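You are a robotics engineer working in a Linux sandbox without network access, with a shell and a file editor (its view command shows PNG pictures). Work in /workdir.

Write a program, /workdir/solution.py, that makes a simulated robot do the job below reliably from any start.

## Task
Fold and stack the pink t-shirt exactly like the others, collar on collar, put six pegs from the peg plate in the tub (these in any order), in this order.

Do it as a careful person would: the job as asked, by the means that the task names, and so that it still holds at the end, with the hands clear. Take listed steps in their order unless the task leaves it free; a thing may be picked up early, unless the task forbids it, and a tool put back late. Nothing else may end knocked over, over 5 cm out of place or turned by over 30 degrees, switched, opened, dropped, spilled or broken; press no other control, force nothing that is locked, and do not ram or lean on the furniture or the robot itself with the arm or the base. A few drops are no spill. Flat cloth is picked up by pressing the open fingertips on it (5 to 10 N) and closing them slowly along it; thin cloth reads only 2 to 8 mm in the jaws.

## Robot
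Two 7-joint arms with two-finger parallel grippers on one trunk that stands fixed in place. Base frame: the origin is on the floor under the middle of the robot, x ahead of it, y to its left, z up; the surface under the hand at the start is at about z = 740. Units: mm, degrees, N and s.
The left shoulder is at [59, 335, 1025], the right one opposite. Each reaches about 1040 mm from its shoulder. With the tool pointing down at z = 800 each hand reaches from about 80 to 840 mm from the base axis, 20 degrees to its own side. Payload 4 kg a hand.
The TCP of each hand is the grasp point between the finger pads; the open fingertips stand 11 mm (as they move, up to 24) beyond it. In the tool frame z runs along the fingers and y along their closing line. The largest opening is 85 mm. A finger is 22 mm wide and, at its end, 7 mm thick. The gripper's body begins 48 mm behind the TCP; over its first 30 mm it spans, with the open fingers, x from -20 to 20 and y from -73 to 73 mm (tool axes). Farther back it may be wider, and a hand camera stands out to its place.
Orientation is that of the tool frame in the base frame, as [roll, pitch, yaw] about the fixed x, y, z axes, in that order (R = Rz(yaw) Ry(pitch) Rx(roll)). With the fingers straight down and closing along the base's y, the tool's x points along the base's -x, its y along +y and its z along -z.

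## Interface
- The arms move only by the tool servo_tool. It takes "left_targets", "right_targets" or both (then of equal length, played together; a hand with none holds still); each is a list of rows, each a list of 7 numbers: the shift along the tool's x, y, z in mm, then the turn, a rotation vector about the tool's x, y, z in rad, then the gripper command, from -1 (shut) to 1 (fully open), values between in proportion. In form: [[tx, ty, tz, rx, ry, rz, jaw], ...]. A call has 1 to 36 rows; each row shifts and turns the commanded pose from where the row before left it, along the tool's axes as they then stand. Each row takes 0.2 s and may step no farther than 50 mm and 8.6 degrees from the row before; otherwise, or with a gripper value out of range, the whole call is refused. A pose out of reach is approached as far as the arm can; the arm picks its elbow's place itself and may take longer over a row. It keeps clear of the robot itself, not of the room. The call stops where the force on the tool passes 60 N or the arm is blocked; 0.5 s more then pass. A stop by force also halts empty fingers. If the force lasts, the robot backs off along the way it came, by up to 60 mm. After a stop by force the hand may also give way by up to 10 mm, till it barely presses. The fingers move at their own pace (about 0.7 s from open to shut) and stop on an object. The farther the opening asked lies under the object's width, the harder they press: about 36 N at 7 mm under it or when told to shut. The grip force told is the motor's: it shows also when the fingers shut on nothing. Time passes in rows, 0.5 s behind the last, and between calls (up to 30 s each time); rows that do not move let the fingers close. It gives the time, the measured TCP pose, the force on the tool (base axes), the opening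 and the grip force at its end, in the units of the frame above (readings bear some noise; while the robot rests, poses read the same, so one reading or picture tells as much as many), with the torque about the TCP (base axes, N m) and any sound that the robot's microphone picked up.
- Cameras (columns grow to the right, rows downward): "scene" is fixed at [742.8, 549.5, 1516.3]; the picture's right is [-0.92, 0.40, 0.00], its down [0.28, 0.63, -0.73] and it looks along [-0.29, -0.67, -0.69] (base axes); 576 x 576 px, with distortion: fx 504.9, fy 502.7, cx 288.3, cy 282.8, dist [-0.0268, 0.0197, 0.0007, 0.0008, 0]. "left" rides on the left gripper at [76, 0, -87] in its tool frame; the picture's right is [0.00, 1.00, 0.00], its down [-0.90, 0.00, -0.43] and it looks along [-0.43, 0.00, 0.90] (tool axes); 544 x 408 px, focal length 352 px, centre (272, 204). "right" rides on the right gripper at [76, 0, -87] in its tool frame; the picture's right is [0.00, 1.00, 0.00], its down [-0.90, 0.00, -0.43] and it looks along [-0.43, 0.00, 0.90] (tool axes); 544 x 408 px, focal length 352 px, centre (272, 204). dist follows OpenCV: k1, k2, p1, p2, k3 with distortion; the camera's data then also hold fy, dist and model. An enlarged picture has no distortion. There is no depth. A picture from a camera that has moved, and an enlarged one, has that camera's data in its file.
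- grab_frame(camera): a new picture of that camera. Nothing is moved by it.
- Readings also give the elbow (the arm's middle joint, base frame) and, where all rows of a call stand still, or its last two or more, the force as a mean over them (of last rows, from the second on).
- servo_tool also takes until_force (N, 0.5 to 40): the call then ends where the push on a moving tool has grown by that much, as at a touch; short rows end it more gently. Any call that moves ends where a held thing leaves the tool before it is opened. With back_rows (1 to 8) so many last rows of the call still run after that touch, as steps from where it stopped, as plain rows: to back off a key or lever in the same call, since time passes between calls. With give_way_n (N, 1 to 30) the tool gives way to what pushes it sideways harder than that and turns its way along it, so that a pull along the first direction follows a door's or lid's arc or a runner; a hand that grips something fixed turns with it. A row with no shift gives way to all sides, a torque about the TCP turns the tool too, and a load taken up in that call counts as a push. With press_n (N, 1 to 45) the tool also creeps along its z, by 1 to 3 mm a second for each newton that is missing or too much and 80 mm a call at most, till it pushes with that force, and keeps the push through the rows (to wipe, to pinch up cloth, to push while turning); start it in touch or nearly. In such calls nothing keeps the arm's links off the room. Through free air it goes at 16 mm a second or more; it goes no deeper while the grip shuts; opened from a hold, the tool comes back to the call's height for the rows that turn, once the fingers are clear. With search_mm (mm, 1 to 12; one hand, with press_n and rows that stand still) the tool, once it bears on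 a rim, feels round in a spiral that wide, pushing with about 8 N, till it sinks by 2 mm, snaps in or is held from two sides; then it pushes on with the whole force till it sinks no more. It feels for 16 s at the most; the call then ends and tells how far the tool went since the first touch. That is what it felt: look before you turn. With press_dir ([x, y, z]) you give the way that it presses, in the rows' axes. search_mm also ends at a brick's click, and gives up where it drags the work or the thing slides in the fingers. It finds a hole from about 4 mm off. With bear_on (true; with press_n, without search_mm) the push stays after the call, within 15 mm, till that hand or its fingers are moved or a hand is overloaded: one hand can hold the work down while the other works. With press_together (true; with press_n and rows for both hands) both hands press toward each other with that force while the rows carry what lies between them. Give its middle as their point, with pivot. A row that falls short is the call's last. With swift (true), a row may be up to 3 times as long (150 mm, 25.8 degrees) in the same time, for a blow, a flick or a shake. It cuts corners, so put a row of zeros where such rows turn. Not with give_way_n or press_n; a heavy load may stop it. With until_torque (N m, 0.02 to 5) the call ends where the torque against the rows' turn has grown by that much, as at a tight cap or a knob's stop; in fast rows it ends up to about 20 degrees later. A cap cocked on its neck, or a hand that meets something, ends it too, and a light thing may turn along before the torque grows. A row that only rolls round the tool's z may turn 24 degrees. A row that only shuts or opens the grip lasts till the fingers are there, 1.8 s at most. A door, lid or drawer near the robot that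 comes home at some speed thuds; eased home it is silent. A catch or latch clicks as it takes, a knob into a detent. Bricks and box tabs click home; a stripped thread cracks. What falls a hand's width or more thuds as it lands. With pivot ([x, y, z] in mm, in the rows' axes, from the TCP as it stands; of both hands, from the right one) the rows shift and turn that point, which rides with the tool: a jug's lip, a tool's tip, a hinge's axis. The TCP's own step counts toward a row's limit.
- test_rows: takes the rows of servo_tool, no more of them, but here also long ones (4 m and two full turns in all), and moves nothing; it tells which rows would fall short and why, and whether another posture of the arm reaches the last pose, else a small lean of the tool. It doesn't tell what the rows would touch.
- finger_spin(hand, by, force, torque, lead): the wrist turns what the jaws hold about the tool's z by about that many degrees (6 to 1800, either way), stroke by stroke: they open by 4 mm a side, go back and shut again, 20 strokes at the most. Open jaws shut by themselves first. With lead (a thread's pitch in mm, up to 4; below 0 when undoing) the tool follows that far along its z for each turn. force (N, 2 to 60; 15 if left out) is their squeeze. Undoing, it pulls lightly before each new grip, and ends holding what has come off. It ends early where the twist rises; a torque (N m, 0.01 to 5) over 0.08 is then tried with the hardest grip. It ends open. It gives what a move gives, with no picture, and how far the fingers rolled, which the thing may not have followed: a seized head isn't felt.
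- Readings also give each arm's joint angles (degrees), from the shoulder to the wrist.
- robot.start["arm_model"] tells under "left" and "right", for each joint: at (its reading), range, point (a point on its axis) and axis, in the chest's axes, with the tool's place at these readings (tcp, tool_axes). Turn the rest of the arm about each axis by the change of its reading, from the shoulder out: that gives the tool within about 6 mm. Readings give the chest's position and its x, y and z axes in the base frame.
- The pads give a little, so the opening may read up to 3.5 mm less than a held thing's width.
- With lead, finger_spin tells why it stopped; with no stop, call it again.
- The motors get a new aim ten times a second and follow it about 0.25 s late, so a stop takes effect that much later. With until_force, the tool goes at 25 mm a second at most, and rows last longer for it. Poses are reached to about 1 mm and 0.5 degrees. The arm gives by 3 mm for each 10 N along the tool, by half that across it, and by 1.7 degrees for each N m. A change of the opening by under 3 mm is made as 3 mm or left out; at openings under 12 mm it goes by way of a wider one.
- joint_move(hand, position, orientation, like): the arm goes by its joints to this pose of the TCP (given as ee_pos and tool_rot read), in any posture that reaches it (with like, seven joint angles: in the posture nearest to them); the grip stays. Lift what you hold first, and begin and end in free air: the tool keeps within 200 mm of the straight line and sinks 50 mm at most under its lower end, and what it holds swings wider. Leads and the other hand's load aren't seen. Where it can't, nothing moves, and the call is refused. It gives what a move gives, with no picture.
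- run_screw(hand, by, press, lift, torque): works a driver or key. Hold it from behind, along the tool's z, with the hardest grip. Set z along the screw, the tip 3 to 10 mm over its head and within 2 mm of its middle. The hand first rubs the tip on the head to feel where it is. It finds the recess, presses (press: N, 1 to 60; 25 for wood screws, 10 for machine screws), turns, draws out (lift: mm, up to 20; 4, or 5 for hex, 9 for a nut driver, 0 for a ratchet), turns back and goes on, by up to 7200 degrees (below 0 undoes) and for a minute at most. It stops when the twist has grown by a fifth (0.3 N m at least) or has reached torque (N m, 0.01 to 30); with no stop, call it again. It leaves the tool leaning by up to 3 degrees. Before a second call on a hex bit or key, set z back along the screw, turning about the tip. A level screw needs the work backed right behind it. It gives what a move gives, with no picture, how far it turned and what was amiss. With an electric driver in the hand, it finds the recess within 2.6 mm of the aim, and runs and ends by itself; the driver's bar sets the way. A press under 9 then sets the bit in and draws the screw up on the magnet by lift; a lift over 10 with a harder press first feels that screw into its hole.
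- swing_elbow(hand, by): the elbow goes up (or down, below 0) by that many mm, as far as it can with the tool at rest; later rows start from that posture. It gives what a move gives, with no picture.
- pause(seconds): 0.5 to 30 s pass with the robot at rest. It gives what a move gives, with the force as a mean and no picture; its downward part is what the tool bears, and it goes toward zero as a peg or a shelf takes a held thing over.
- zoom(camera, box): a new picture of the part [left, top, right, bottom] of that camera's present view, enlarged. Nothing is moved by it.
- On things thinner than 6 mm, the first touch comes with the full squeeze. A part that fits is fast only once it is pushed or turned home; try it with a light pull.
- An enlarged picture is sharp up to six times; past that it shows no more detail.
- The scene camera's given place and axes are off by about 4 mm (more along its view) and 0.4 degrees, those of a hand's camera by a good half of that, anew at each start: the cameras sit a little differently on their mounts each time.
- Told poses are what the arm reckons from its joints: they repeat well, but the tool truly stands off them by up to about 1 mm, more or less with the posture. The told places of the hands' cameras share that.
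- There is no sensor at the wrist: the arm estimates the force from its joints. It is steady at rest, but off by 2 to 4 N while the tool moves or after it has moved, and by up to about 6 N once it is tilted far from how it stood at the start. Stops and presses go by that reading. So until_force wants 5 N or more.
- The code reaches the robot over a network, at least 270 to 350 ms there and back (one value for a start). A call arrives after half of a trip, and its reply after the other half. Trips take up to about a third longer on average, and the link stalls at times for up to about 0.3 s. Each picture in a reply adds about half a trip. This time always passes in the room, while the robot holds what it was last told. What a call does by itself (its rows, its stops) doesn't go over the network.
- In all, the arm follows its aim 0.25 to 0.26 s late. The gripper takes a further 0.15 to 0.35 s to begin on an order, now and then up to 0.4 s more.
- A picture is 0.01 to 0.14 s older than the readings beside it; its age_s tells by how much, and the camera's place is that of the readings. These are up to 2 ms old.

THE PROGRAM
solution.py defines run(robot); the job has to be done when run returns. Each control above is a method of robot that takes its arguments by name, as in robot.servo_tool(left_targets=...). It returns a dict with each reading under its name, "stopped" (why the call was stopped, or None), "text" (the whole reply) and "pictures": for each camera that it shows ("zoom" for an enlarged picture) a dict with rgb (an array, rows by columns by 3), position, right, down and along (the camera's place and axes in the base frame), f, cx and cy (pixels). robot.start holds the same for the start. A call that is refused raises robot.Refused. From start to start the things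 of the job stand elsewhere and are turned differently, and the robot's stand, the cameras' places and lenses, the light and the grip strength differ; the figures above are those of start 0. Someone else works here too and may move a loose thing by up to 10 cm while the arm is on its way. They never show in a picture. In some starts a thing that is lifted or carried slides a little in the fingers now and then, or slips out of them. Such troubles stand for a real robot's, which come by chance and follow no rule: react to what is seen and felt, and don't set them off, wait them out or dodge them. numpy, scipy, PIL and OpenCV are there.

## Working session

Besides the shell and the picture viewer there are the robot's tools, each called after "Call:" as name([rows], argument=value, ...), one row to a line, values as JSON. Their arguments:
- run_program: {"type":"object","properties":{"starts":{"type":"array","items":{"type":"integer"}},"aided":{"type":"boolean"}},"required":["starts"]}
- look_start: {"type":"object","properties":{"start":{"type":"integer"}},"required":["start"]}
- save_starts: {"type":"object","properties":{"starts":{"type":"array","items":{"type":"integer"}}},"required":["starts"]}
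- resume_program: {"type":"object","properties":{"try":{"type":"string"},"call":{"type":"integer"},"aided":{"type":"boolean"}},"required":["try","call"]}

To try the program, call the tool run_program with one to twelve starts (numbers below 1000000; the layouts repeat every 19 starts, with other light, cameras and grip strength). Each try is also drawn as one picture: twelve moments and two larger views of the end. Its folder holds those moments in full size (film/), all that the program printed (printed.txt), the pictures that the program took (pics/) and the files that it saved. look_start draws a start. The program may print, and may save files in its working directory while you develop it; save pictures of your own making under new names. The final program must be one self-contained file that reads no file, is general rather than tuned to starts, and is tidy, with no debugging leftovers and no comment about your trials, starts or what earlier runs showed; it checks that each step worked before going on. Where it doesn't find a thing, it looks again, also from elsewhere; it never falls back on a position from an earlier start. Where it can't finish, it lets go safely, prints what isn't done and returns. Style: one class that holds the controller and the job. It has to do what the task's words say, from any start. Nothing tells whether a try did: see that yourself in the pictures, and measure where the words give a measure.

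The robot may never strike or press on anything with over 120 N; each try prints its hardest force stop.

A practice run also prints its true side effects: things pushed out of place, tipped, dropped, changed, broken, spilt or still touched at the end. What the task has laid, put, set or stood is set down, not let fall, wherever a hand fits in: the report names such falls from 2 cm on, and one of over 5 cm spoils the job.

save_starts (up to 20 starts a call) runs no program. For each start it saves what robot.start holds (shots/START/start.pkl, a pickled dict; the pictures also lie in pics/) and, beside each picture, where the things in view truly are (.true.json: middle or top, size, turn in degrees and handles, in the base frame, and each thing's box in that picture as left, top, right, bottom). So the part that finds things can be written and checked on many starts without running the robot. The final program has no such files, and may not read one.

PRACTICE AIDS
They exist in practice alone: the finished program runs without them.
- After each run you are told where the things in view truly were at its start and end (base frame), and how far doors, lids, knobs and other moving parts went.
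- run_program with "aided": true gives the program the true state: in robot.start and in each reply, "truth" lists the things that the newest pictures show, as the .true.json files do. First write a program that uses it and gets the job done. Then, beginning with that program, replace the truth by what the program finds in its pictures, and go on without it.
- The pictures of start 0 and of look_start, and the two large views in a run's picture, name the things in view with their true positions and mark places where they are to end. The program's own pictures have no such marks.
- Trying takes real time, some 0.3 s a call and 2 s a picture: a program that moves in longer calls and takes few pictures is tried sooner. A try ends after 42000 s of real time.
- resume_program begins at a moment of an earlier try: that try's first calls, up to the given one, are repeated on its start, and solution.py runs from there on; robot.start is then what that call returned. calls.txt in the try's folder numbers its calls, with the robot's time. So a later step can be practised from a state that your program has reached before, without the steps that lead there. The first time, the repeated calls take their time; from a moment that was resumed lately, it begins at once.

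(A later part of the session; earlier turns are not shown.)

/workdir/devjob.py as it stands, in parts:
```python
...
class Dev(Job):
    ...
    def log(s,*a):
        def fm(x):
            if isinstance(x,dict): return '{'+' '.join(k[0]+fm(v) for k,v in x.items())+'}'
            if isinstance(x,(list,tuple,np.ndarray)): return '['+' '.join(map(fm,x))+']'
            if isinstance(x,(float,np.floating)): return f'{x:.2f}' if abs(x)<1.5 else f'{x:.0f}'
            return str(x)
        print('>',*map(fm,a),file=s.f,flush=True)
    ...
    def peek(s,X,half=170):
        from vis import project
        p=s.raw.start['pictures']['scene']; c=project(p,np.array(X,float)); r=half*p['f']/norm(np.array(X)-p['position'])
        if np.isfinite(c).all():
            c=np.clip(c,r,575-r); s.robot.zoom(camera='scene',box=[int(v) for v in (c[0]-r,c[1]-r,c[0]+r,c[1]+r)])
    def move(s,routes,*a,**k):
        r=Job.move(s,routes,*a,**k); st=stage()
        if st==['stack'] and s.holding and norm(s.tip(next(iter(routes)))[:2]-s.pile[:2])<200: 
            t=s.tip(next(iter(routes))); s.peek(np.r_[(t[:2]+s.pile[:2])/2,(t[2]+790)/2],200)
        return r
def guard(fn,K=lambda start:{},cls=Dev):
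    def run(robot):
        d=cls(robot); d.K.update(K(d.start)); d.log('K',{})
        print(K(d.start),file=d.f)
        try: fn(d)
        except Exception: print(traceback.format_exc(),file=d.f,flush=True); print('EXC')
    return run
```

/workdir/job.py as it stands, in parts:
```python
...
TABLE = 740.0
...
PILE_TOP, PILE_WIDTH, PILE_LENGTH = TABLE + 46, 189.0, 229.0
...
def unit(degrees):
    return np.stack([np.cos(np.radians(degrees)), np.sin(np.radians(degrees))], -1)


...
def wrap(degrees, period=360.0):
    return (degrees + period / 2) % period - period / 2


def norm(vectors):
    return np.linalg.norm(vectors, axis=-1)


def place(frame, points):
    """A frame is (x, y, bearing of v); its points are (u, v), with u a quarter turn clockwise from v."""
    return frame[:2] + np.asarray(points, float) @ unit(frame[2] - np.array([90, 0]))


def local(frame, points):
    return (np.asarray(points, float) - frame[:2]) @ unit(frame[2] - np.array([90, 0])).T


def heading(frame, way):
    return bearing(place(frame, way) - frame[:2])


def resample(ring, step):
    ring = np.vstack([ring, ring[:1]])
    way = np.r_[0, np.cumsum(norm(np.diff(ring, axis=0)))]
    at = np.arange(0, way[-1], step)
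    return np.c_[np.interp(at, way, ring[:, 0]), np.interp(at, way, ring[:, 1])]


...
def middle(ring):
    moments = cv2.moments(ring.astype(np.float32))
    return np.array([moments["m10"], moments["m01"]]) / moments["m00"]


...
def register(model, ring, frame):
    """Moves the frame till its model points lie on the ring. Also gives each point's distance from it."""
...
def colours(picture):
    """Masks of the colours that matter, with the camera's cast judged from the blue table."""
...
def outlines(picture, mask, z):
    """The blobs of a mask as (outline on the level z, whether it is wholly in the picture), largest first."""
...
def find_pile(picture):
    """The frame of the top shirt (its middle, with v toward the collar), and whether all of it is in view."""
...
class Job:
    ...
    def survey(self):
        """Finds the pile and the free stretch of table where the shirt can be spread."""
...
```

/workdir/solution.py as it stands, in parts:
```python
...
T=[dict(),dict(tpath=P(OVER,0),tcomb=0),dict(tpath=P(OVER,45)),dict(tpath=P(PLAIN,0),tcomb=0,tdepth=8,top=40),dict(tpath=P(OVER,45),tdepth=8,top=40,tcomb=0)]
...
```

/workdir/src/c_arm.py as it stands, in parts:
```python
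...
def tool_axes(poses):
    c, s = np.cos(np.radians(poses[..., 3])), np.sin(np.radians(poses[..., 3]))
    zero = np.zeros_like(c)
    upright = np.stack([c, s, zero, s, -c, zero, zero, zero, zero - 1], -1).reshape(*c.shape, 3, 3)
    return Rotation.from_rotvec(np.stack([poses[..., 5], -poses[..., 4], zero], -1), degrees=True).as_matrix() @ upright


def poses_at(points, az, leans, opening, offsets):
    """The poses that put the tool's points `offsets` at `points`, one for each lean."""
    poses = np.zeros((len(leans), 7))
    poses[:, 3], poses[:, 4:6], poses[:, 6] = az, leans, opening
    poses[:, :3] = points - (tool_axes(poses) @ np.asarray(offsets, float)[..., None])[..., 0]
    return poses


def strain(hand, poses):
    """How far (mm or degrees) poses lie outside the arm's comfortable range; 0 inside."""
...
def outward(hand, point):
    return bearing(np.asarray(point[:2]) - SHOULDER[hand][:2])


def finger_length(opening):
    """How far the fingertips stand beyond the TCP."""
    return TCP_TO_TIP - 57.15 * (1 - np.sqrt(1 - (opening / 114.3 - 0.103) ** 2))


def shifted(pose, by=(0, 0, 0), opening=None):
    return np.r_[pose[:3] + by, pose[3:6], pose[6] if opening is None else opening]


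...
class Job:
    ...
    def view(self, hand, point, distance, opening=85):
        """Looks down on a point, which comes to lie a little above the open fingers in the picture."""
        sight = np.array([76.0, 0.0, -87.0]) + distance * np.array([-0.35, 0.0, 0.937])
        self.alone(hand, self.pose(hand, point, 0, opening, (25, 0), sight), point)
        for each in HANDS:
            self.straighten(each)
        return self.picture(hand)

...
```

View /workdir/tmp/v.png

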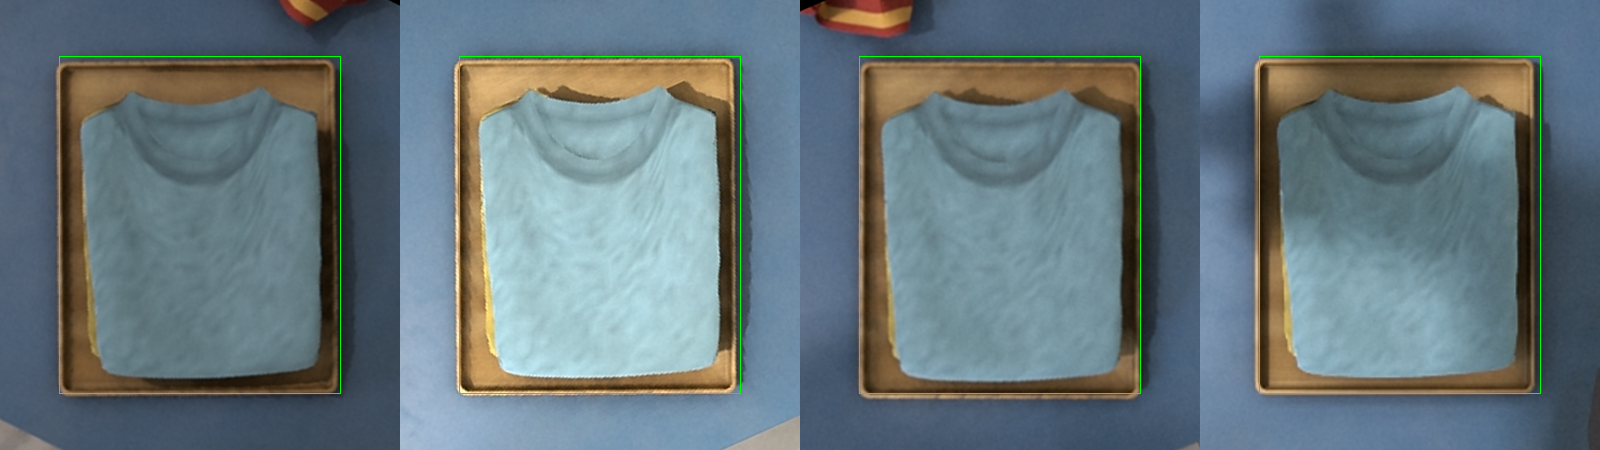

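```bash
cd /workdir && cat > tmp/t2.py <<'EOF'
import pickle,glob,numpy as np,sys
sys.path.insert(0,'/workdir')
from job import *
TRAY=resample(np.array([(-1,-1),(1,-1),(1,1),(-1,1)])*[112.5,135.],6.0)
def find_tray(picture,guess):
    m=colours(picture)
    for ring,whole in outlines(picture,ndimage.binary_closing(m['brown']|m['cyan']|m['yellow'],iterations=2),TABLE+10):
        if norm(middle(ring)-guess[:2])<90:
            return register(TRAY,ring,guess)
for f in sorted(glob.glob('runs/0[01][09]_start*/p04pile.pkl'))+[sorted(glob.glob(r+'/p*survey.pkl'))[-3] for r in glob.glob('runs/013_*')]:
    d=pickle.load(open(f,'rb')); p=d['pic']; T={t['name']:t for t in d['truth']}; t=T.get('clothes tray')
    g,_=find_pile(p)
    if g is None or t is None: print(f,'none'); continue
    r=find_tray(p,g)
    if r is None: print(f,'no tray'); continue
    tf=np.r_[t['centre'][:2],t['yaw']+90]
    print(f[5:17],local(tf,r[0][:2]).round(1),round(wrap(r[0][2]-tf[2]),1),np.percentile(r[1],[50,85]).round(1),'blue',local(tf,T['folded blue t-shirt']['centre'][:2]).round(),end=' | ')
EOF
python3 tmp/t2.py
```

```text
009_start0/p [-1.8 -1.6] 0.4 [1.4 1.9] blue [ 4. -5.] | 009_start1/p [-0.2 -2.1] -0.4 [0.4 0.7] blue [ 5. -5.] | 009_start10/ [-3.4 -0.3] -0.2 [1.2 2. ] blue [ 5. -5.] | 009_start11/ [ 2.6 -0.7] 0.0 [0.4 0.6] blue [ 5. -5.] | 009_start2/p [-2.7 -0.4] 0.4 [0.7 1.3] blue [ 5. -6.] | 009_start3/p [ 2.  -1.2] -0.3 [0.4 0.6] blue [ 4. -5.] | 009_start4/p [ 5.1 -1.1] 0.3 [0.9 1.5] blue [ 4. -5.] | 009_start5/p [-0.1 -3.3] -0.1 [0.6 1. ] blue [ 5. -4.] | 009_start6/p [ 1.8 -1. ] 0.2 [0.9 1.4] blue [ 5. -5.] | 009_start7/p [ 3.3 -1. ] -0.4 [1.7 2.9] blue [ 5. -4.] | 009_start8/p [-0.6 -0.3] 0.2 [0.9 1.8] blue [ 4. -5.] | 009_start9/p [-0.6  0.5] 0.3 [2.5 2.9] blue [ 4. -5.] | 010_start12/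 [2.7 0.8] 0.2 [1.5 2.3] blue [ 5. -5.] | 010_start13/ [-0.1 -2.8] 0.3 [0.6 1. ] blue [ 6. -5.] | 010_start14/ [-1.1 -0.3] 0.1 [0.9 1.3] blue [ 4. -5.] | 010_start15/ [-0.9 -2.9] -0.3 [1.3 2. ] blue [ 5. -5.] | 010_start16/ [-2.7  2.9] -0.8 [1.5 2.7] blue [ 5. -6.] | 010_start17/ [ 2.4 -2. ] -0.4 [1.6 1.9] blue [ 5. -5.] | 010_start18/ [-1.5 -1.7] -0.2 [0.6 0.8] blue [ 5. -5.] | 013_start15/ [-0.9 -3.4] -0.3 [1.3 1.9] blue [ 5. -5.] | 013_start16/ [-1.3  2.8] -0.3 [1.1 1.4] blue [ 5. -6.] | 013_start10/ [-4.2 -0.4] -0.1 [1.4 2. ] blue [ 5. -5.] | 013_start4/p [ 5.2 -1.1] 0.3 [1.  1.4] blue [ 4. -5.] | 013_start3/p [ 2.2 -0.9] -0.4 [0.4 0.6] blue [ 4. -5.] | 013_start8/p [-0.7 -0.3] 0.3 [1.3 1.8] blue [ 4. -5.] | 013_start6/p [ 2.1 -0.8] 0.4 [0.7 1. ] blue [ 5. -5.] | 013_start2/p [-3.5 -0.4] 0.3 [1.3 1.6] blue [ 5. -6.] | 013_start5/p [ 0.1 -3.5] -0.3 [0.8 1.3] blue [ 5. -4.] | 013_start1/p [ 0.4 -1.8] -0.5 [0.5 0.7] blue [ 5. -5.] | 013_start0/p [-2.  -1.8] 0.5 [1.5 1.9] blue [ 4. -5.] | 013_start11/ [ 2.3 -0.5] 0.0 [0.4 0.6] blue [ 5. -5.] | 
```

```bash
cd /workdir && cp solution.py tmp/sol013.py && cat > solution.py <<'EOF'
import sys
sys.path.insert(0,'/workdir')
from devjob import *
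TRAY=resample(np.array([(-1,-1),(1,-1),(1,1),(-1,1)])*[112.5,135.],6.0)
def find_tray(picture,guess):
    m=colours(picture)
    for ring,whole in outlines(picture,ndimage.binary_closing(m['brown']|m['cyan']|m['yellow'],iterations=2),TABLE+10):
        if norm(middle(ring)-guess[:2])<120:
            return register(TRAY,ring,np.r_[middle(ring),guess[2]])[0]
def rim_pose(F,g,w,inside):
    uv,n,side,tilt=g; nb=heading(F,n); N=unit(nb)
    z=TABLE+max(4.5,0.5+(w+7)*np.sin(np.radians(tilt)))
    pt=np.r_[place(F,uv)-N*inside,z]; az=nb+side
    ax=tool_axes(np.r_[0,0,0,az,-tilt*N,0]); sg=-np.sign(ax[:2,1]@N)
    return poses_at(pt,az,[-tilt*N],w,[(0,sg*w/2,finger_length(w))])[0]
def truth(d,tag):
    T=d.truth; t=T['clothes tray']; F=np.r_[t['centre'][:2],t['yaw']+90]
    d.log(tag,'tray',F,t.get('tilt'),*[(local(F,T[n]['centre'][:2]),T[n]['yaw']-t['yaw']) for n in('folded blue t-shirt','folded yellow t-shirt') if n in T])
def trial(d,F,uv,n,tilt,w,turn,shift):
    hand='right'; out=outward(hand,place(F,uv)); nb=heading(F,n)
    side=min(((s+k) for s in(90,-90) for k in(-360,0,360)),key=lambda s:max(abs(nb+s-out),abs(nb+s+turn-out)))
    g=(uv,n,side,tilt); a=rim_pose(F,g,w,3.5+5); d.log('TRIAL',uv,n,tilt,w,'strain',strain(hand,a))
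    up=-tool_axes(a)[:,2]
    d.move({hand:[shifted(a,(0,0,150)),shifted(a,up*60)]},140); d.peek(a[:3],120)
    ok=d.move({hand:[shifted(a,up*20),(a,8)]},until_force=10); d.peek(a[:3],120)
    if not ok and d.aim[hand][2]>a[2]+3: d.log('blocked',d.aim[hand][2]-a[2]); d.move({hand:shifted(a,up*90)}); return F
    b=rim_pose(F,g,4,4); b[6]=0
    d.move({hand:[(a+b)/2,b,b,b]})
    G=F+np.r_[shift,turn]; route=[]
    for t in np.arange(1,7)/6:
        p=rim_pose(F+(G-F)*t,g,4,4); p[6]=0; route.append(p)
    d.log('strain',strain(hand,np.array(route)))
    d.move({hand:route},25)
    c=rim_pose(G,g,w-4,5); up=-tool_axes(c)[:,2]
    d.move({hand:[c,c,(shifted(c,up*30),15),shifted(c,up*90)]}); d.log('wanted',G); return G
E=((0,135),(0,1));EC=((-80,135),(0,1));NE=((0,-135),(0,-1));LS=((-112.5,0),(-1,0));LC=((-112.5,115),(-1,0));NC=((-80,-135),(0,-1))
PLAN={0:[(*EC,10,22,-60,(-20,80)),(*EC,10,22,60,(20,-80)),(*NE,18,16,-60,(0,60)),(*LS,18,16,60,(0,-60))],
 17:[(*NE,20,18,-120,(-60,180)),(*NE,20,18,120,(60,-180)),(*LC,10,22,-40,(-40,40)),(*NC,15,18,40,(40,-40))],
 18:[(*E,15,20,-120,(-30,120)),(*E,15,20,120,(30,-120)),(*EC,0,22,-30,(0,40)),(*NE,10,18,30,(0,-40))]}
def go(d):
    d.survey(); F=d.pile.copy()
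    for T in PLAN[d.start%19]+[None]:
        p=d.view('right',np.r_[F[:2],PILE_TOP],440); F=find_tray(p,F); truth(d,'now'); d.log('seen',F)
        if T is None: break
        try: F=trial(d,F,*T)
        except Mishap as m:
            d.log('MISHAP',m); d.move({'right':[shifted(d.aim['right'],opening=20),shifted(d.aim['right'],(0,0,80),20)]})
run=guard(go)
EOF
python3 -c "import solution"
```

```text
(no output)
```

Call:
run_program(starts=[0,17,18], aided=true)

```text
start 0: the program ran to its end; ended at 73 s after 27 calls; force stops 0; side effects: clothes tray was pushed out of place; picture: runs/014_start0/film.png
truly, at the start (base frame, mm): pink t-shirt middle [868.0, -22.0, 772.0], its own corners (two of the hem, then the upper outer ends) [[947.0, -19.0, 741.0], [875.0, -26.0, 741.0], [820.0, 77.0, 741.0], [922.0, -100.0, 741.0]], the middle of its top edge [784.0, 2.0, 745.0], 20% lying open; peg middle [449.0, 68.0, 752.0], turned -159.0 degrees; tub top [640.0, 22.0, 744.0], turned -6.0 degrees; peg middle [443.0, 107.0, 752.0], turned 18.0 degrees; peg middle [497.0, -36.0, 752.0], turned 21.0 degrees; peg middle [476.0, -3.0, 752.0], turned -161.0 degrees; peg middle [470.0, 36.0, 752.0], turned 25.0 degrees; peg middle [422.0, 139.0, 752.0], turned -156.0 degrees; grooved post middle [600.0, 315.0, 829.0], turned -90.0 degrees; grooved post middle [600.0, 365.0, 829.0], turned -90.0 degrees; corner knob middle [520.0, 310.0, 752.0], turned -90.0 degrees; grooved post middle [600.0, 415.0, 829.0], turned -90.0 degrees; peg plate middle [460.0, 52.0, 745.0], turned -159.0 degrees; corner knob middle [520.0, 365.0, 752.0], turned -90.0 degrees; top frame middle [400.0, 320.0, 745.0], turned -90.0 degrees; tub middle [640.0, 22.0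, 778.0], turned -6.0 degrees
truly, at the end (base frame, mm): pink t-shirt middle [868.0, -22.0, 772.0], its own corners (two of the hem, then the upper outer ends) [[947.0, -19.0, 741.0], [875.0, -26.0, 741.0], [820.0, 77.0, 741.0], [922.0, -100.0, 741.0]], the middle of its top edge [784.0, 2.0, 745.0], 20% lying open; peg middle [449.0, 68.0, 752.0], turned -159.0 degrees; tub top [640.0, 22.0, 744.0], turned -6.0 degrees; peg middle [443.0, 107.0, 752.0], turned 18.0 degrees; peg middle [497.0, -36.0, 752.0], turned 21.0 degrees; peg middle [476.0, -3.0, 752.0], turned -161.0 degrees; peg middle [470.0, 36.0, 752.0], turned 25.0 degrees; peg middle [422.0, 139.0, 752.0], turned -156.0 degrees; folded blue t-shirt middle [463.0, -655.0, 775.0], turned -122.0 degrees; folded yellow t-shirt middle [471.0, -652.0, 754.0], turned -125.0 degrees; clothes tray middle [470.0, -654.0, 746.0], turned -123.0 degrees; napkin middle [795.0, -750.0, 767.0], its own corners [[794.0, -787.0, 740.0], [844.0, -748.0, 741.0], [762.0, -624.0, 749.0], [694.0, -732.0, 740.0]], 22% lying open; grooved post middle [600.0, 315.0, 829.0], turned -90.0 degrees; leaflet middle [869.0, -390.0, 873.0], turned -90.0 degrees; grooved post middle [600.0, 365.0, 829.0], turned -90.0 degrees; grooved post middle [600.0, 415.0, 829.0], turned -90.0 degrees
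EXC

start 17: the program ran to its end; ended at 69 s after 25 calls; force stops 0; side effects: clothes tray was pushed out of place; picture: runs/014_start17/film.png
truly, at the start (base frame, mm): pink t-shirt middle [892.0, 7.0, 772.0], its own corners (two of the hem, then the upper outer ends) [[967.0, 33.0, 741.0], [899.0, 5.0, 741.0], [816.0, 87.0, 741.0], [966.0, -52.0, 741.0]], the middle of its top edge [805.0, 5.0, 745.0], 21% lying open; peg middle [496.0, -32.0, 752.0], turned 130.0 degrees; tub top [703.0, 63.0, 744.0], turned -1.0 degrees; peg middle [470.0, -61.0, 752.0], turned -54.0 degrees; peg middle [408.0, -105.0, 752.0], turned -51.0 degrees; peg middle [558.0, 12.0, 752.0], turned 126.0 degrees; peg middle [531.0, -16.0, 752.0], turned -56.0 degrees; peg middle [434.0, -77.0, 752.0], turned 123.0 degrees; grooved post middle [650.0, 315.0, 829.0], turned -90.0 degrees; grooved post middle [650.0, 365.0, 829.0], turned -90.0 degrees; corner knob middle [570.0, 310.0, 752.0], turned -90.0 degrees; top frame middle [450.0, 320.0, 745.0], turned -90.0 degrees; corner knob middle [570.0, 365.0, 752.0], turned -90.0 degrees; grooved post middle [650.0, 415.0, 829.0], turned -90.0 degrees; tub middle [703.0, 63.0, 778.0], turned -1.0 degrees; corner knob middle [570.0, 420.0, 752.0], turned -90.0 degrees
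truly, at the end (base frame, mm): pink t-shirt middle [892.0, 7.0, 772.0], its own corners (two of the hem, then the upper outer ends) [[967.0, 33.0, 741.0], [899.0, 5.0, 741.0], [816.0, 87.0, 741.0], [966.0, -52.0, 741.0]], the middle of its top edge [805.0, 5.0, 745.0], 21% lying open; peg middle [496.0, -32.0, 752.0], turned 130.0 degrees; tub top [703.0, 63.0, 744.0], turned -1.0 degrees; peg middle [470.0, -61.0, 752.0], turned -54.0 degrees; peg middle [408.0, -105.0, 752.0], turned -51.0 degrees; peg middle [558.0, 12.0, 752.0], turned 126.0 degrees; peg middle [531.0, -16.0, 752.0], turned -56.0 degrees; peg middle [434.0, -77.0, 752.0], turned 123.0 degrees; folded blue t-shirt middle [392.0, -331.0, 775.0], turned 67.0 degrees; folded yellow t-shirt middle [382.0, -358.0, 754.0], turned 75.0 degrees; clothes tray middle [389.0, -382.0, 746.0], turned 73.0 degrees; grooved post middle [650.0, 315.0, 829.0], turned -90.0 degrees; grooved post middle [650.0, 365.0, 829.0], turned -90.0 degrees; top frame middle [450.0, 320.0, 745.0], turned -90.0 degrees; grooved post middle [650.0, 415.0, 829.0], turned -90.0 degrees; corner knob middle [570.0, 310.0, 752.0], turned -90.0 degrees
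EXC

start 18: the program ran to its end; ended at 125 s after 50 calls; force stops 0; side effects: clothes tray tipped; tee pile tipped; clothes tray on the floor; tee pile on the floor; tee pile was pushed out of place; tee pile was pushed out of place; picture: runs/014_start18/film.png
truly, at the start (base frame, mm): pink t-shirt middle [844.0, 43.0, 772.0], its own corners (two of the hem, then the upper outer ends) [[921.0, 62.0, 741.0], [851.0, 40.0, 741.0], [777.0, 130.0, 741.0], [912.0, -23.0, 741.0]], the middle of its top edge [757.0, 49.0, 745.0], 21% lying open; peg middle [385.0, -14.0, 752.0], turned 129.0 degrees; peg middle [476.0, 54.0, 752.0], turned -52.0 degrees; peg middle [419.0, 4.0, 752.0], turned -45.0 degrees; peg middle [361.0, -45.0, 752.0], turned -49.0 degrees; peg middle [500.0, 85.0, 752.0], turned 134.0 degrees; peg middle [442.0, 35.0, 752.0], turned 131.0 degrees; grooved post middle [600.0, 365.0, 829.0], turned -90.0 degrees; grooved post middle [600.0, 415.0, 829.0], turned -90.0 degrees; grooved post middle [600.0, 465.0, 829.0], turned -90.0 degrees; corner knob middle [520.0, 360.0, 752.0], turned -90.0 degrees; corner knob middle [520.0, 415.0, 752.0], turned -90.0 degrees; top frame middle [400.0, 370.0, 745.0], turned -90.0 degrees; corner knob middle [520.0, 470.0, 752.0], turned -90.0 degrees; peg plate middle [430.0, 20.0, 745.0], turned 131.0 degrees; tub middle [643.0, -17.0, 778.0], turned 8.0 degrees
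truly, at the end (base frame, mm): pink t-shirt middle [844.0, 43.0, 772.0], its own corners (two of the hem, then the upper outer ends) [[921.0, 62.0, 741.0], [851.0, 40.0, 741.0], [777.0, 130.0, 741.0], [912.0, -23.0, 741.0]], the middle of its top edge [757.0, 49.0, 745.0], 21% lying open; peg middle [385.0, -14.0, 752.0], turned 129.0 degrees; tub top [643.0, -17.0, 744.0], turned 8.0 degrees; peg middle [476.0, 54.0, 752.0], turned -52.0 degrees; peg middle [419.0, 4.0, 752.0], turned -45.0 degrees; peg middle [361.0, -45.0, 752.0], turned -49.0 degrees; peg middle [500.0, 85.0, 752.0], turned 134.0 degrees; peg middle [442.0, 35.0, 752.0], turned 131.0 degrees; grooved post middle [600.0, 365.0, 829.0], turned -90.0 degrees; grooved post middle [600.0, 415.0, 829.0], turned -90.0 degrees; corner knob middle [520.0, 360.0, 752.0], turned -90.0 degrees; top frame middle [400.0, 370.0, 745.0], turned -90.0 degrees; grooved post middle [600.0, 465.0, 829.0], turned -90.0 degrees; corner knob middle [520.0, 415.0, 752.0], turned -90.0 degrees
EXC
```

```bash
cd /workdir; ls; for s in 0 17 18; do echo "=== $s"; ls runs/014_start$s; cat runs/014_start$s/log.txt | cut -c1-260 | tail -60; done
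```

```text
__pycache__
build.sh
core.py
dev.py
devjob.py
devlib.py
exp1.py
exp2.py
fake.py
job.py
mm.py
mont.py
om.py
pics
runs
see.py
shots
solution.py
src
start0
tmp
vis.py
=== 0
calls.txt
film
film.png
log.txt
p00_survey.pkl
p01_survey.pkl
p02_survey.pkl
p03_survey.pkl
p04_survey.pkl
p05_survey.pkl
p06_survey.pkl
p07_dev.pkl
p08_dev.pkl
p09_dev.pkl
p10_dev.pkl
pics
printed.txt
solution.py
  5   31 t 20.3 se survey.see_pile.search.sweep.alone |l 432 261 1154 F 0 -1 -1 o85.0 J -20 -31 1 -11 |r 475 -250 1310 F -1 -1 -1 o85.0 J 12 -5 10 -17 
  6 PIC p02_survey C 947 -19 741, 875 -26 741, 820 77 741, 922 -100 741, 784 2 745, 868 -22 772 top851 open0.2
  7   37 t 24.5 se survey.see_pile.alone |l 432 261 1154 F -1 0 -3 o85.0 J -20 -31 1 -11 |r 423 -670 1114 F 0 0 -1 o85.0 J -21 47 -36 72 
  8 PIC p03_survey C 947 -19 741, 875 -26 741, 820 77 741, 922 -100 741, 784 2 745, 868 -22 772 top851 open0.2
  9   42 t 27.1 se survey.see_pile.alone |l 432 260 1152 F 0 2 -2 o85.0 J -20 -31 1 -11 |r 416 -736 1114 F 0 0 0 o85.0 J -32 48 -42 79 
 10 PIC p04_survey C 947 -19 741, 875 -26 741, 820 77 741, 922 -100 741, 784 2 745, 868 -22 772 top851 open0.2
 11   51 t 32.0 se survey.alone         |l 432 260 1152 F 0 0 -2 o85.0 J -20 -31 1 -11 |r 464 -300 1308 F -1 0 0 o0.0 J 18 12 3 -5 
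 12 PIC p05_survey C 947 -19 741, 875 -26 741, 820 77 741, 922 -100 741, 784 2 745, 868 -22 772 top851 open0.2
 13   57 t 35.6 se survey.alone         |l 432 260 1152 F 0 0 -2 o85.0 J -20 -31 1 -11 |r 464 -300 1308 F -1 0 0 o85.0 J 18 12 3 -5 
 14 PIC p06_survey C 947 -19 741, 875 -26 741, 820 77 741, 922 -100 741, 784 2 745, 868 -22 772 top851 open0.2
 15   64 t 40.3 se alone                |l 432 260 1152 F 0 0 -2 o85.0 J -20 -31 1 -11 |r 416 -738 1115 F 0 0 0 o85.0 J -32 48 -43 79 
 16 PIC p07_dev C 947 -19 741, 875 -26 741, 820 77 741, 922 -100 741, 784 2 745, 868 -22 772 top851 open0.2
> now tray [490 -732 26] 0 [[4 -5] 2] [[3 2] -1.00]
> seen [487 -731 26]
> TRIAL [-80 135] [0 1] 10 22 strain 0.00
 17   71 t 44.4 se                      |r 587 -592 827 F 0 -1 0 o22.2 J 3 68 -49 -11 
 18 PIC p08_dev C 947 -19 741, 875 -26 741, 820 77 741, 922 -100 741, 784 2 745, 868 -22 772 top851 open0.2
 19   79 t 48.9 se                      |r 578 -596 768 F 0 -1 0 o22.2 J 3 66 -52 -9 
 20 PIC p09_dev C 947 -19 741, 875 -26 741, 820 77 741, 922 -100 741, 784 2 745, 868 -22 772 top851 open0.2
 21   85 t 51.1 se                      |r 574 -598 768 F 0 1 1 o4.7 J 3 65 -53 -8 
> strain [0.00 0.00 0.00 0.00 0.00 0.00]
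 22   96 t 55.1 se                      |r 627 -659 768 F -1 -1 -1 o4.7 J -17 66 -62 -76 
 23  103 t 58.7 se                      |r 640 -670 846 F -1 0 -2 o17.9 J -29 64 -64 -92  right hand o:row 6 (row 6: joint 4 at its end (1 is at the shoulder); short by 11.0 mm and 0.0 degrees)
> wanted [467 -651 -34]
 24  109 t 63.3 se alone                |l 432 260 1152 F -1 -1 -3 o85.0 J -20 -31 1 -11 |r 400 -651 1113 F 0 -1 0 o85.0 J -78 -26 -16 58 
 25 PIC p10_dev C 947 -19 741, 875 -26 741, 820 77 741, 922 -100 741, 784 2 745, 868 -22 772 top851 open0.2
> now tray [470 -654 -33] 0 [[5 -5] 1.00] [[-2 -0.25] -2]
> seen [468 -653 -33]
> TRIAL [-80 135] [0 1] 10 22 strain 2
 26  116 t 67.8 se                      |r 626 -664 921 F -1 0 0 o21.8 J -30 28 -28 -90  right hand o:row 7 (row 7: joint 4 at its end (1 is at the shoulder); short by 6.0 mm and 2.0 degrees)
> MISHAP a place was out of reach
 27  123 t 72.9 se                      |r 626 -664 949 F 0 1 0 o18.7 J -30 36 -37 -91  right hand o:row 2 (row 2: joint 4, 6 at its end (1 is at the shoulder); short by 12.0 mm and 2.0 degrees)
Traceback (most recent call last):
  File "solution.py", line 45, in go
    try: F=trial(d,F,*T)
           ~~~~~^^^^^^^^
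  File "solution.py", line 24, in trial
    d.move({hand:[shifted(a,(0,0,150)),shifted(a,up*60)]},140); d.peek(a[:3],120)
    ~~~~~~^^^^^^^^^^^^^^^^^^^^^^^^^^^^^^^^^^^^^^^^^^^^^^^^^^^^
  File "/workdir/devjob.py", line 47, in move
    r=Job.move(s,routes,*a,**k); st=stage()
  File "/workdir/job.py", line 369, in move
    raise Mishap("a place was out of reach")
job.Mishap: a place was out of reach

During handling of the above exception, another exception occurred:

Traceback (most recent call last):
  File "/workdir/devjob.py", line 55, in run
    try: fn(d)
         ~~^^^
  File "solution.py", line 47, in go
    d.log('MISHAP',m); d.move({'right':[shifted(d.aim['right'],opening=20),shifted(d.aim['right'],(0,0,80),20)]})
                       ~~~~~~^^^^^^^^^^^^^^^^^^^^^^^^^^^^^^^^^^^^^^^^^^^^^^^^^^^^^^^^^^^^^^^^^^^^^^^^^^^^^^^^^^^^
  File "/workdir/devjob.py", line 47, in move
    r=Job.move(s,routes,*a,**k); st=stage()
  File "/workdir/job.py", line 369, in move
    raise Mishap("a place was out of reach")
job.Mishap: a place was out of reach

=== 17
calls.txt
film
film.png
log.txt
p00_survey.pkl
p01_survey.pkl
p02_survey.pkl
p03_survey.pkl
p04_survey.pkl
p05_survey.pkl
p06_dev.pkl
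p07_dev.pkl
p08_dev.pkl
p09_dev.pkl
pics
printed.txt
solution.py
> K {}
{}
  1   14 t  7.5 jo survey.swing         |l 479 400 1309 F 1 -1 0 o85.2 J -26 -7 -12 18 
  2   29 t 17.1 jo survey.swing         |r 479 -200 1309 F 0 1 -1 o85.2 J 15 -12 16 -26 
  3 PIC p00_survey C 967 33 741, 899 5 741, 816 87 741, 966 -52 741, 805 5 745, 892 7 772 top851 open0.21
  4 PIC p01_survey C 967 33 741, 899 5 741, 816 87 741, 966 -52 741, 805 5 745, 892 7 772 top851 open0.21
  5   38 t 21.8 se survey.see_pile.alone |l 432 260 1153 F 1 -1 1 o85.2 J -20 -31 1 -11 |r 486 -642 1114 F -1 1 -1 o85.2 J -22 34 -32 61 
  6 PIC p02_survey C 967 33 741, 899 5 741, 816 87 741, 966 -52 741, 805 5 745, 892 7 772 top851 open0.21
  7   42 t 24.2 se survey.see_pile.alone |l 432 260 1153 F 1 0 1 o85.2 J -20 -31 1 -11 |r 479 -712 1114 F 0 0 1 o85.2 J -32 34 -37 68 
  8 PIC p03_survey C 967 33 741, 899 5 741, 816 87 741, 966 -52 741, 805 5 745, 892 7 772 top851 open0.21
  9   50 t 28.6 se survey.alone         |l 432 260 1153 F 0 -1 0 o85.2 J -20 -31 1 -11 |r 536 -297 1306 F 0 0 -1 o0.0 J 17 16 -2 -2 
 10 PIC p04_survey C 967 33 741, 899 5 741, 816 87 741, 966 -52 741, 805 5 745, 892 7 772 top851 open0.21
 11   56 t 32.1 se survey.alone         |l 432 260 1153 F 0 -1 -1 o85.2 J -20 -31 1 -11 |r 536 -296 1307 F -1 1 0 o84.8 J 17 16 -2 -2 
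 12 PIC p05_survey C 967 33 741, 899 5 741, 816 87 741, 966 -52 741, 805 5 745, 892 7 772 top851 open0.21
 13   63 t 36.4 se alone                |l 432 260 1153 F 0 -1 1 o85.2 J -20 -31 1 -11 |r 478 -711 1115 F 0 1 0 o84.8 J -31 36 -37 68 
 14 PIC p06_dev C 967 33 741, 899 5 741, 816 87 741, 966 -52 741, 805 5 745, 892 7 772 top851 open0.21
> now tray [550 -703 25] 0 [[5 -5] 1.00] [[3 4] -2]
> seen [550 -706 25]
> TRIAL [0 -135] [0 -1] 20 18 strain 0.00
 15   67 t 39.5 se                      |r 402 -773 826 F 0 1 0 o18.0 J -41 40 -56 34 
 16 PIC p07_dev C 967 33 741, 899 5 741, 816 87 741, 966 -52 741, 805 5 745, 892 7 772 top851 open0.21
 17   74 t 44.0 se                      |r 420 -766 770 F -1 1 0 o18.0 J -41 37 -60 36 
 18 PIC p08_dev C 967 33 741, 899 5 741, 816 87 741, 966 -52 741, 805 5 745, 892 7 772 top851 open0.21
 19   81 t 46.1 se                      |r 422 -764 768 F 1 2 2 o5.6 J -40 37 -60 36 
> strain [0.00 0.00 0.00 0.00 0.00 0.00]
 20  109 t 52.9 se                      |r 395 -649 776 F 0 0 1 o0.0 J -62 -13 -34 173 stopped in row 27 (right hand): the held thing left the tool; the commanded pose is now the measured
 21  145 t 61.2 se                      |r 477 -414 768 F -4 -2 7 o0.0 J -21 -34 68 127 
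 22  150 t 62.6 se                      |r 508 -390 769 F -2 -2 7 o0.0 J -16 -34 58 122 
 23  157 t 65.0 se                      |r 512 -354 853 F -2 0 0 o14.0 J -15 -40 49 127 
> wanted [490 -526 -95]
 24  162 t 68.1 se alone                |l 432 260 1153 F 1 -1 1 o85.2 J -20 -31 1 -11 |r 422 -528 1113 F 0 0 1 o85.2 J -46 -5 -18 45 
 25 PIC p09_dev C 967 33 741, 899 5 741, 816 87 741, 966 -52 741, 805 5 745, 892 7 772 top851 open0.21
> now tray [389 -382 163] 0 [[50 12] -6] [[21 14] 2]
> seen None
Traceback (most recent call last):
  File "/workdir/devjob.py", line 55, in run
    try: fn(d)
         ~~^^^
  File "solution.py", line 45, in go
    try: F=trial(d,F,*T)
           ~~~~~^^^^^^^^
  File "solution.py", line 20, in trial
    hand='right'; out=outward(hand,place(F,uv)); nb=heading(F,n)
                                   ~~~~~^^^^^^
  File "/workdir/job.py", line 57, in place
    return frame[:2] + np.asarray(points, float) @ unit(frame[2] - np.array([90, 0]))
           ~~~~~^^^^
TypeError: 'NoneType' object is not subscriptable

=== 18
calls.txt
film
film.png
log.txt
p00_survey.pkl
p01_survey.pkl
p02_survey.pkl
p03_survey.pkl
p04_survey.pkl
p05_dev.pkl
p06_dev.pkl
p07_dev.pkl
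p08_dev.pkl
p09_dev.pkl
p10_dev.pkl
p11_dev.pkl
p12_dev.pkl
p13_dev.pkl
p14_dev.pkl
p15_dev.pkl
p16_dev.pkl
pics
printed.txt
solution.py
> seen [414 -526 -111]
> TRIAL [0 135] [0 1] 15 20 strain 0.00
 23  113 t 61.9 se                      |r 357 -676 826 F 0 -2 0 o20.4 J -61 -6 -10 42 
 24 PIC p09_dev C 921 62 741, 851 40 741, 777 130 741, 912 -23 741, 757 49 745, 844 43 772 top851 open0.21
 25  120 t 66.6 se                      |r 364 -660 769 F 2 -1 0 o20.4 J -60 -6 -11 42 
 26 PIC p10_dev C 921 62 741, 851 40 741, 777 130 741, 912 -23 741, 757 49 745, 844 43 772 top851 open0.21
 27  125 t 68.9 se                      |r 364 -656 768 F 1 -1 0 o5.5 J -60 -6 -11 42 
> strain [0.00 0.00 0.00 0.00 0.00 0.00]
 28  144 t 74.6 se                      |r 582 -624 768 F 1 -3 4 o5.2 J -32 -18 25 113 
 29  149 t 76.7 se                      |r 609 -619 855 F 0 0 0 o16.1 J -29 -18 23 117 
> wanted [444 -646 9]
 30  154 t 79.9 se alone                |l 431 260 1152 F 0 2 0 o85.2 J -20 -31 1 -11 |r 378 -647 1113 F 1 -1 0 o85.2 J -66 -8 -22 64 
 31 PIC p11_dev C 921 62 741, 851 40 741, 777 130 741, 912 -23 741, 757 49 745, 844 43 772 top851 open0.21
> now tray [445 -642 9] 0 [[4 -6] 1.00] [[-6 7] -1.00]
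> seen [444 -641 9]
> TRIAL [-80 135] [0 1] 0 22 strain 0.00
 32  161 t 84.2 se                      |r 568 -541 828 F 0 -1 1 o22.3 J 2 47 -40 -29 
 33 PIC p12_dev C 921 62 741, 851 40 741, 777 130 741, 912 -23 741, 757 49 745, 844 43 772 top851 open0.21
 34  169 t 88.0 se                      |r 567 -541 768 F 1 -1 1 o22.3 J 1 44 -43 -26 
 35 PIC p13_dev C 921 62 741, 851 40 741, 777 130 741, 912 -23 741, 757 49 745, 844 43 772 top851 open0.21
 36  175 t 90.2 se                      |r 563 -542 768 F 2 0 0 o4.0 J 1 44 -44 -26 
> strain [0.00 0.00 0.00 0.00 0.00 0.00]
 37  184 t 92.4 se                      |r 597 -575 768 F 0 -1 0 o4.0 J -1 50 -49 -55 
 38  191 t 95.2 se                      |r 603 -576 857 F 1 -2 1 o18.0 J -1 54 -44 -59 
> wanted [444 -601 -21]
 39  196 t 98.6 se alone                |l 431 260 1152 F 0 1 0 o85.2 J -20 -30 1 -11 |r 377 -600 1113 F 1 -2 -2 o84.8 J -60 -4 -22 62 
 40 PIC p14_dev C 921 62 741, 851 40 741, 777 130 741, 912 -23 741, 757 49 745, 844 43 772 top851 open0.21
> now tray [448 -604 -21] 0 [[4 -6] 1.00] [[-2 2] -1.00]
> seen [448 -603 -21]
> TRIAL [0 -135] [0 -1] 10 18 strain 0.00
 41  204 t103.4 se                      |r 308 -550 826 F 0 0 0 o17.6 J -36 13 -32 -34 
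 42 PIC p15_dev C 921 62 741, 851 40 741, 777 130 741, 912 -23 741, 757 49 745, 844 43 772 top851 open0.21
 43  212 t107.3 se                      |r 318 -554 766 F 1 -1 1 o17.6 J -48 -4 -40 -27 
 44 PIC p16_dev C 921 62 741, 851 40 741, 777 130 741, 912 -23 741, 757 49 745, 844 43 772 top851 open0.21
 45  218 t109.6 se                      |r 320 -554 768 F 1 -2 1 o4.8 J -46 -2 -40 -27 
> strain [0.00 0.00 0.00 0.00 0.00 0.00]
 46  254 t117.5 se                      |r 310 -641 772 F -2 -2 11 o12.0 J -10 81 -82 -174  right hand o:row 32 (row 32: joint 7 at its end (1 is at the shoulder); short by 0.0 mm and 5.0 degrees)
 47  261 t118.8 se                      |r 310 -642 772 F -3 -4 10 o12.4 J -9 91 -85 -174  right hand o:row 1 (row 1: joint 7 at its end (1 is at the shoulder); short by 0.0 mm and 7.0 degrees)
 48  269 t120.5 se                      |r 311 -641 772 F -1 -1 10 o13.9 J -9 97 -87 -176  right hand o:row 1 (row 1: joint 7 at its end (1 is at the shoulder); short by 1.0 mm and 7.0 degrees)
> MISHAP a place was out of reach
 49  280 t124.0 se                      |r 310 -640 848 F 1 -1 0 o20.4 J -12 115 -80 -176 
 50  283 t125.2 se alone                |l 431 260 1152 F 1 2 0 o85.2 J -20 -30 1 -11 |r 309 -640 892 F 1 -1 0 o20.4 J -12 118 -75 -175  right hand o:row 1 (row 1: joint 6, 7 at its end (1 is at the shoulder); short by 23.0 mm and 0.0 degrees)
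Traceback (most recent call last):
  File "/workdir/devjob.py", line 55, in run
    try: fn(d)
         ~~^^^
  File "solution.py", line 43, in go
    p=d.view('right',np.r_[F[:2],PILE_TOP],440); F=find_tray(p,F); truth(d,'now'); d.log('seen',F)
  File "/workdir/job.py", line 409, in view
    self.alone(hand, self.pose(hand, point, 0, opening, (25, 0), sight), point)
    ~~~~~~~~~~^^^^^^^^^^^^^^^^^^^^^^^^^^^^^^^^^^^^^^^^^^^^^^^^^^^^^^^^^^^^^^^^^
  File "/workdir/job.py", line 399, in alone
    self.move({h: [self.raised(h, self.aim[h], np.clip(920 - self.aim[h][2], 0, 200)), goal] for h, goal in goals.items()}, 140)
    ~~~~~~~~~^^^^^^^^^^^^^^^^^^^^^^^^^^^^^^^^^^^^^^^^^^^^^^^^^^^^^^^^^^^^^^^^^^^^^^^^^^^^^^^^^^^^^^^^^^^^^^^^^^^^^^^^^^^^^^^^^^^
  File "/workdir/devjob.py", line 47, in move
    r=Job.move(s,routes,*a,**k); st=stage()
  File "/workdir/job.py", line 369, in move
    raise Mishap("a place was out of reach")
job.Mishap: a place was out of reach
```

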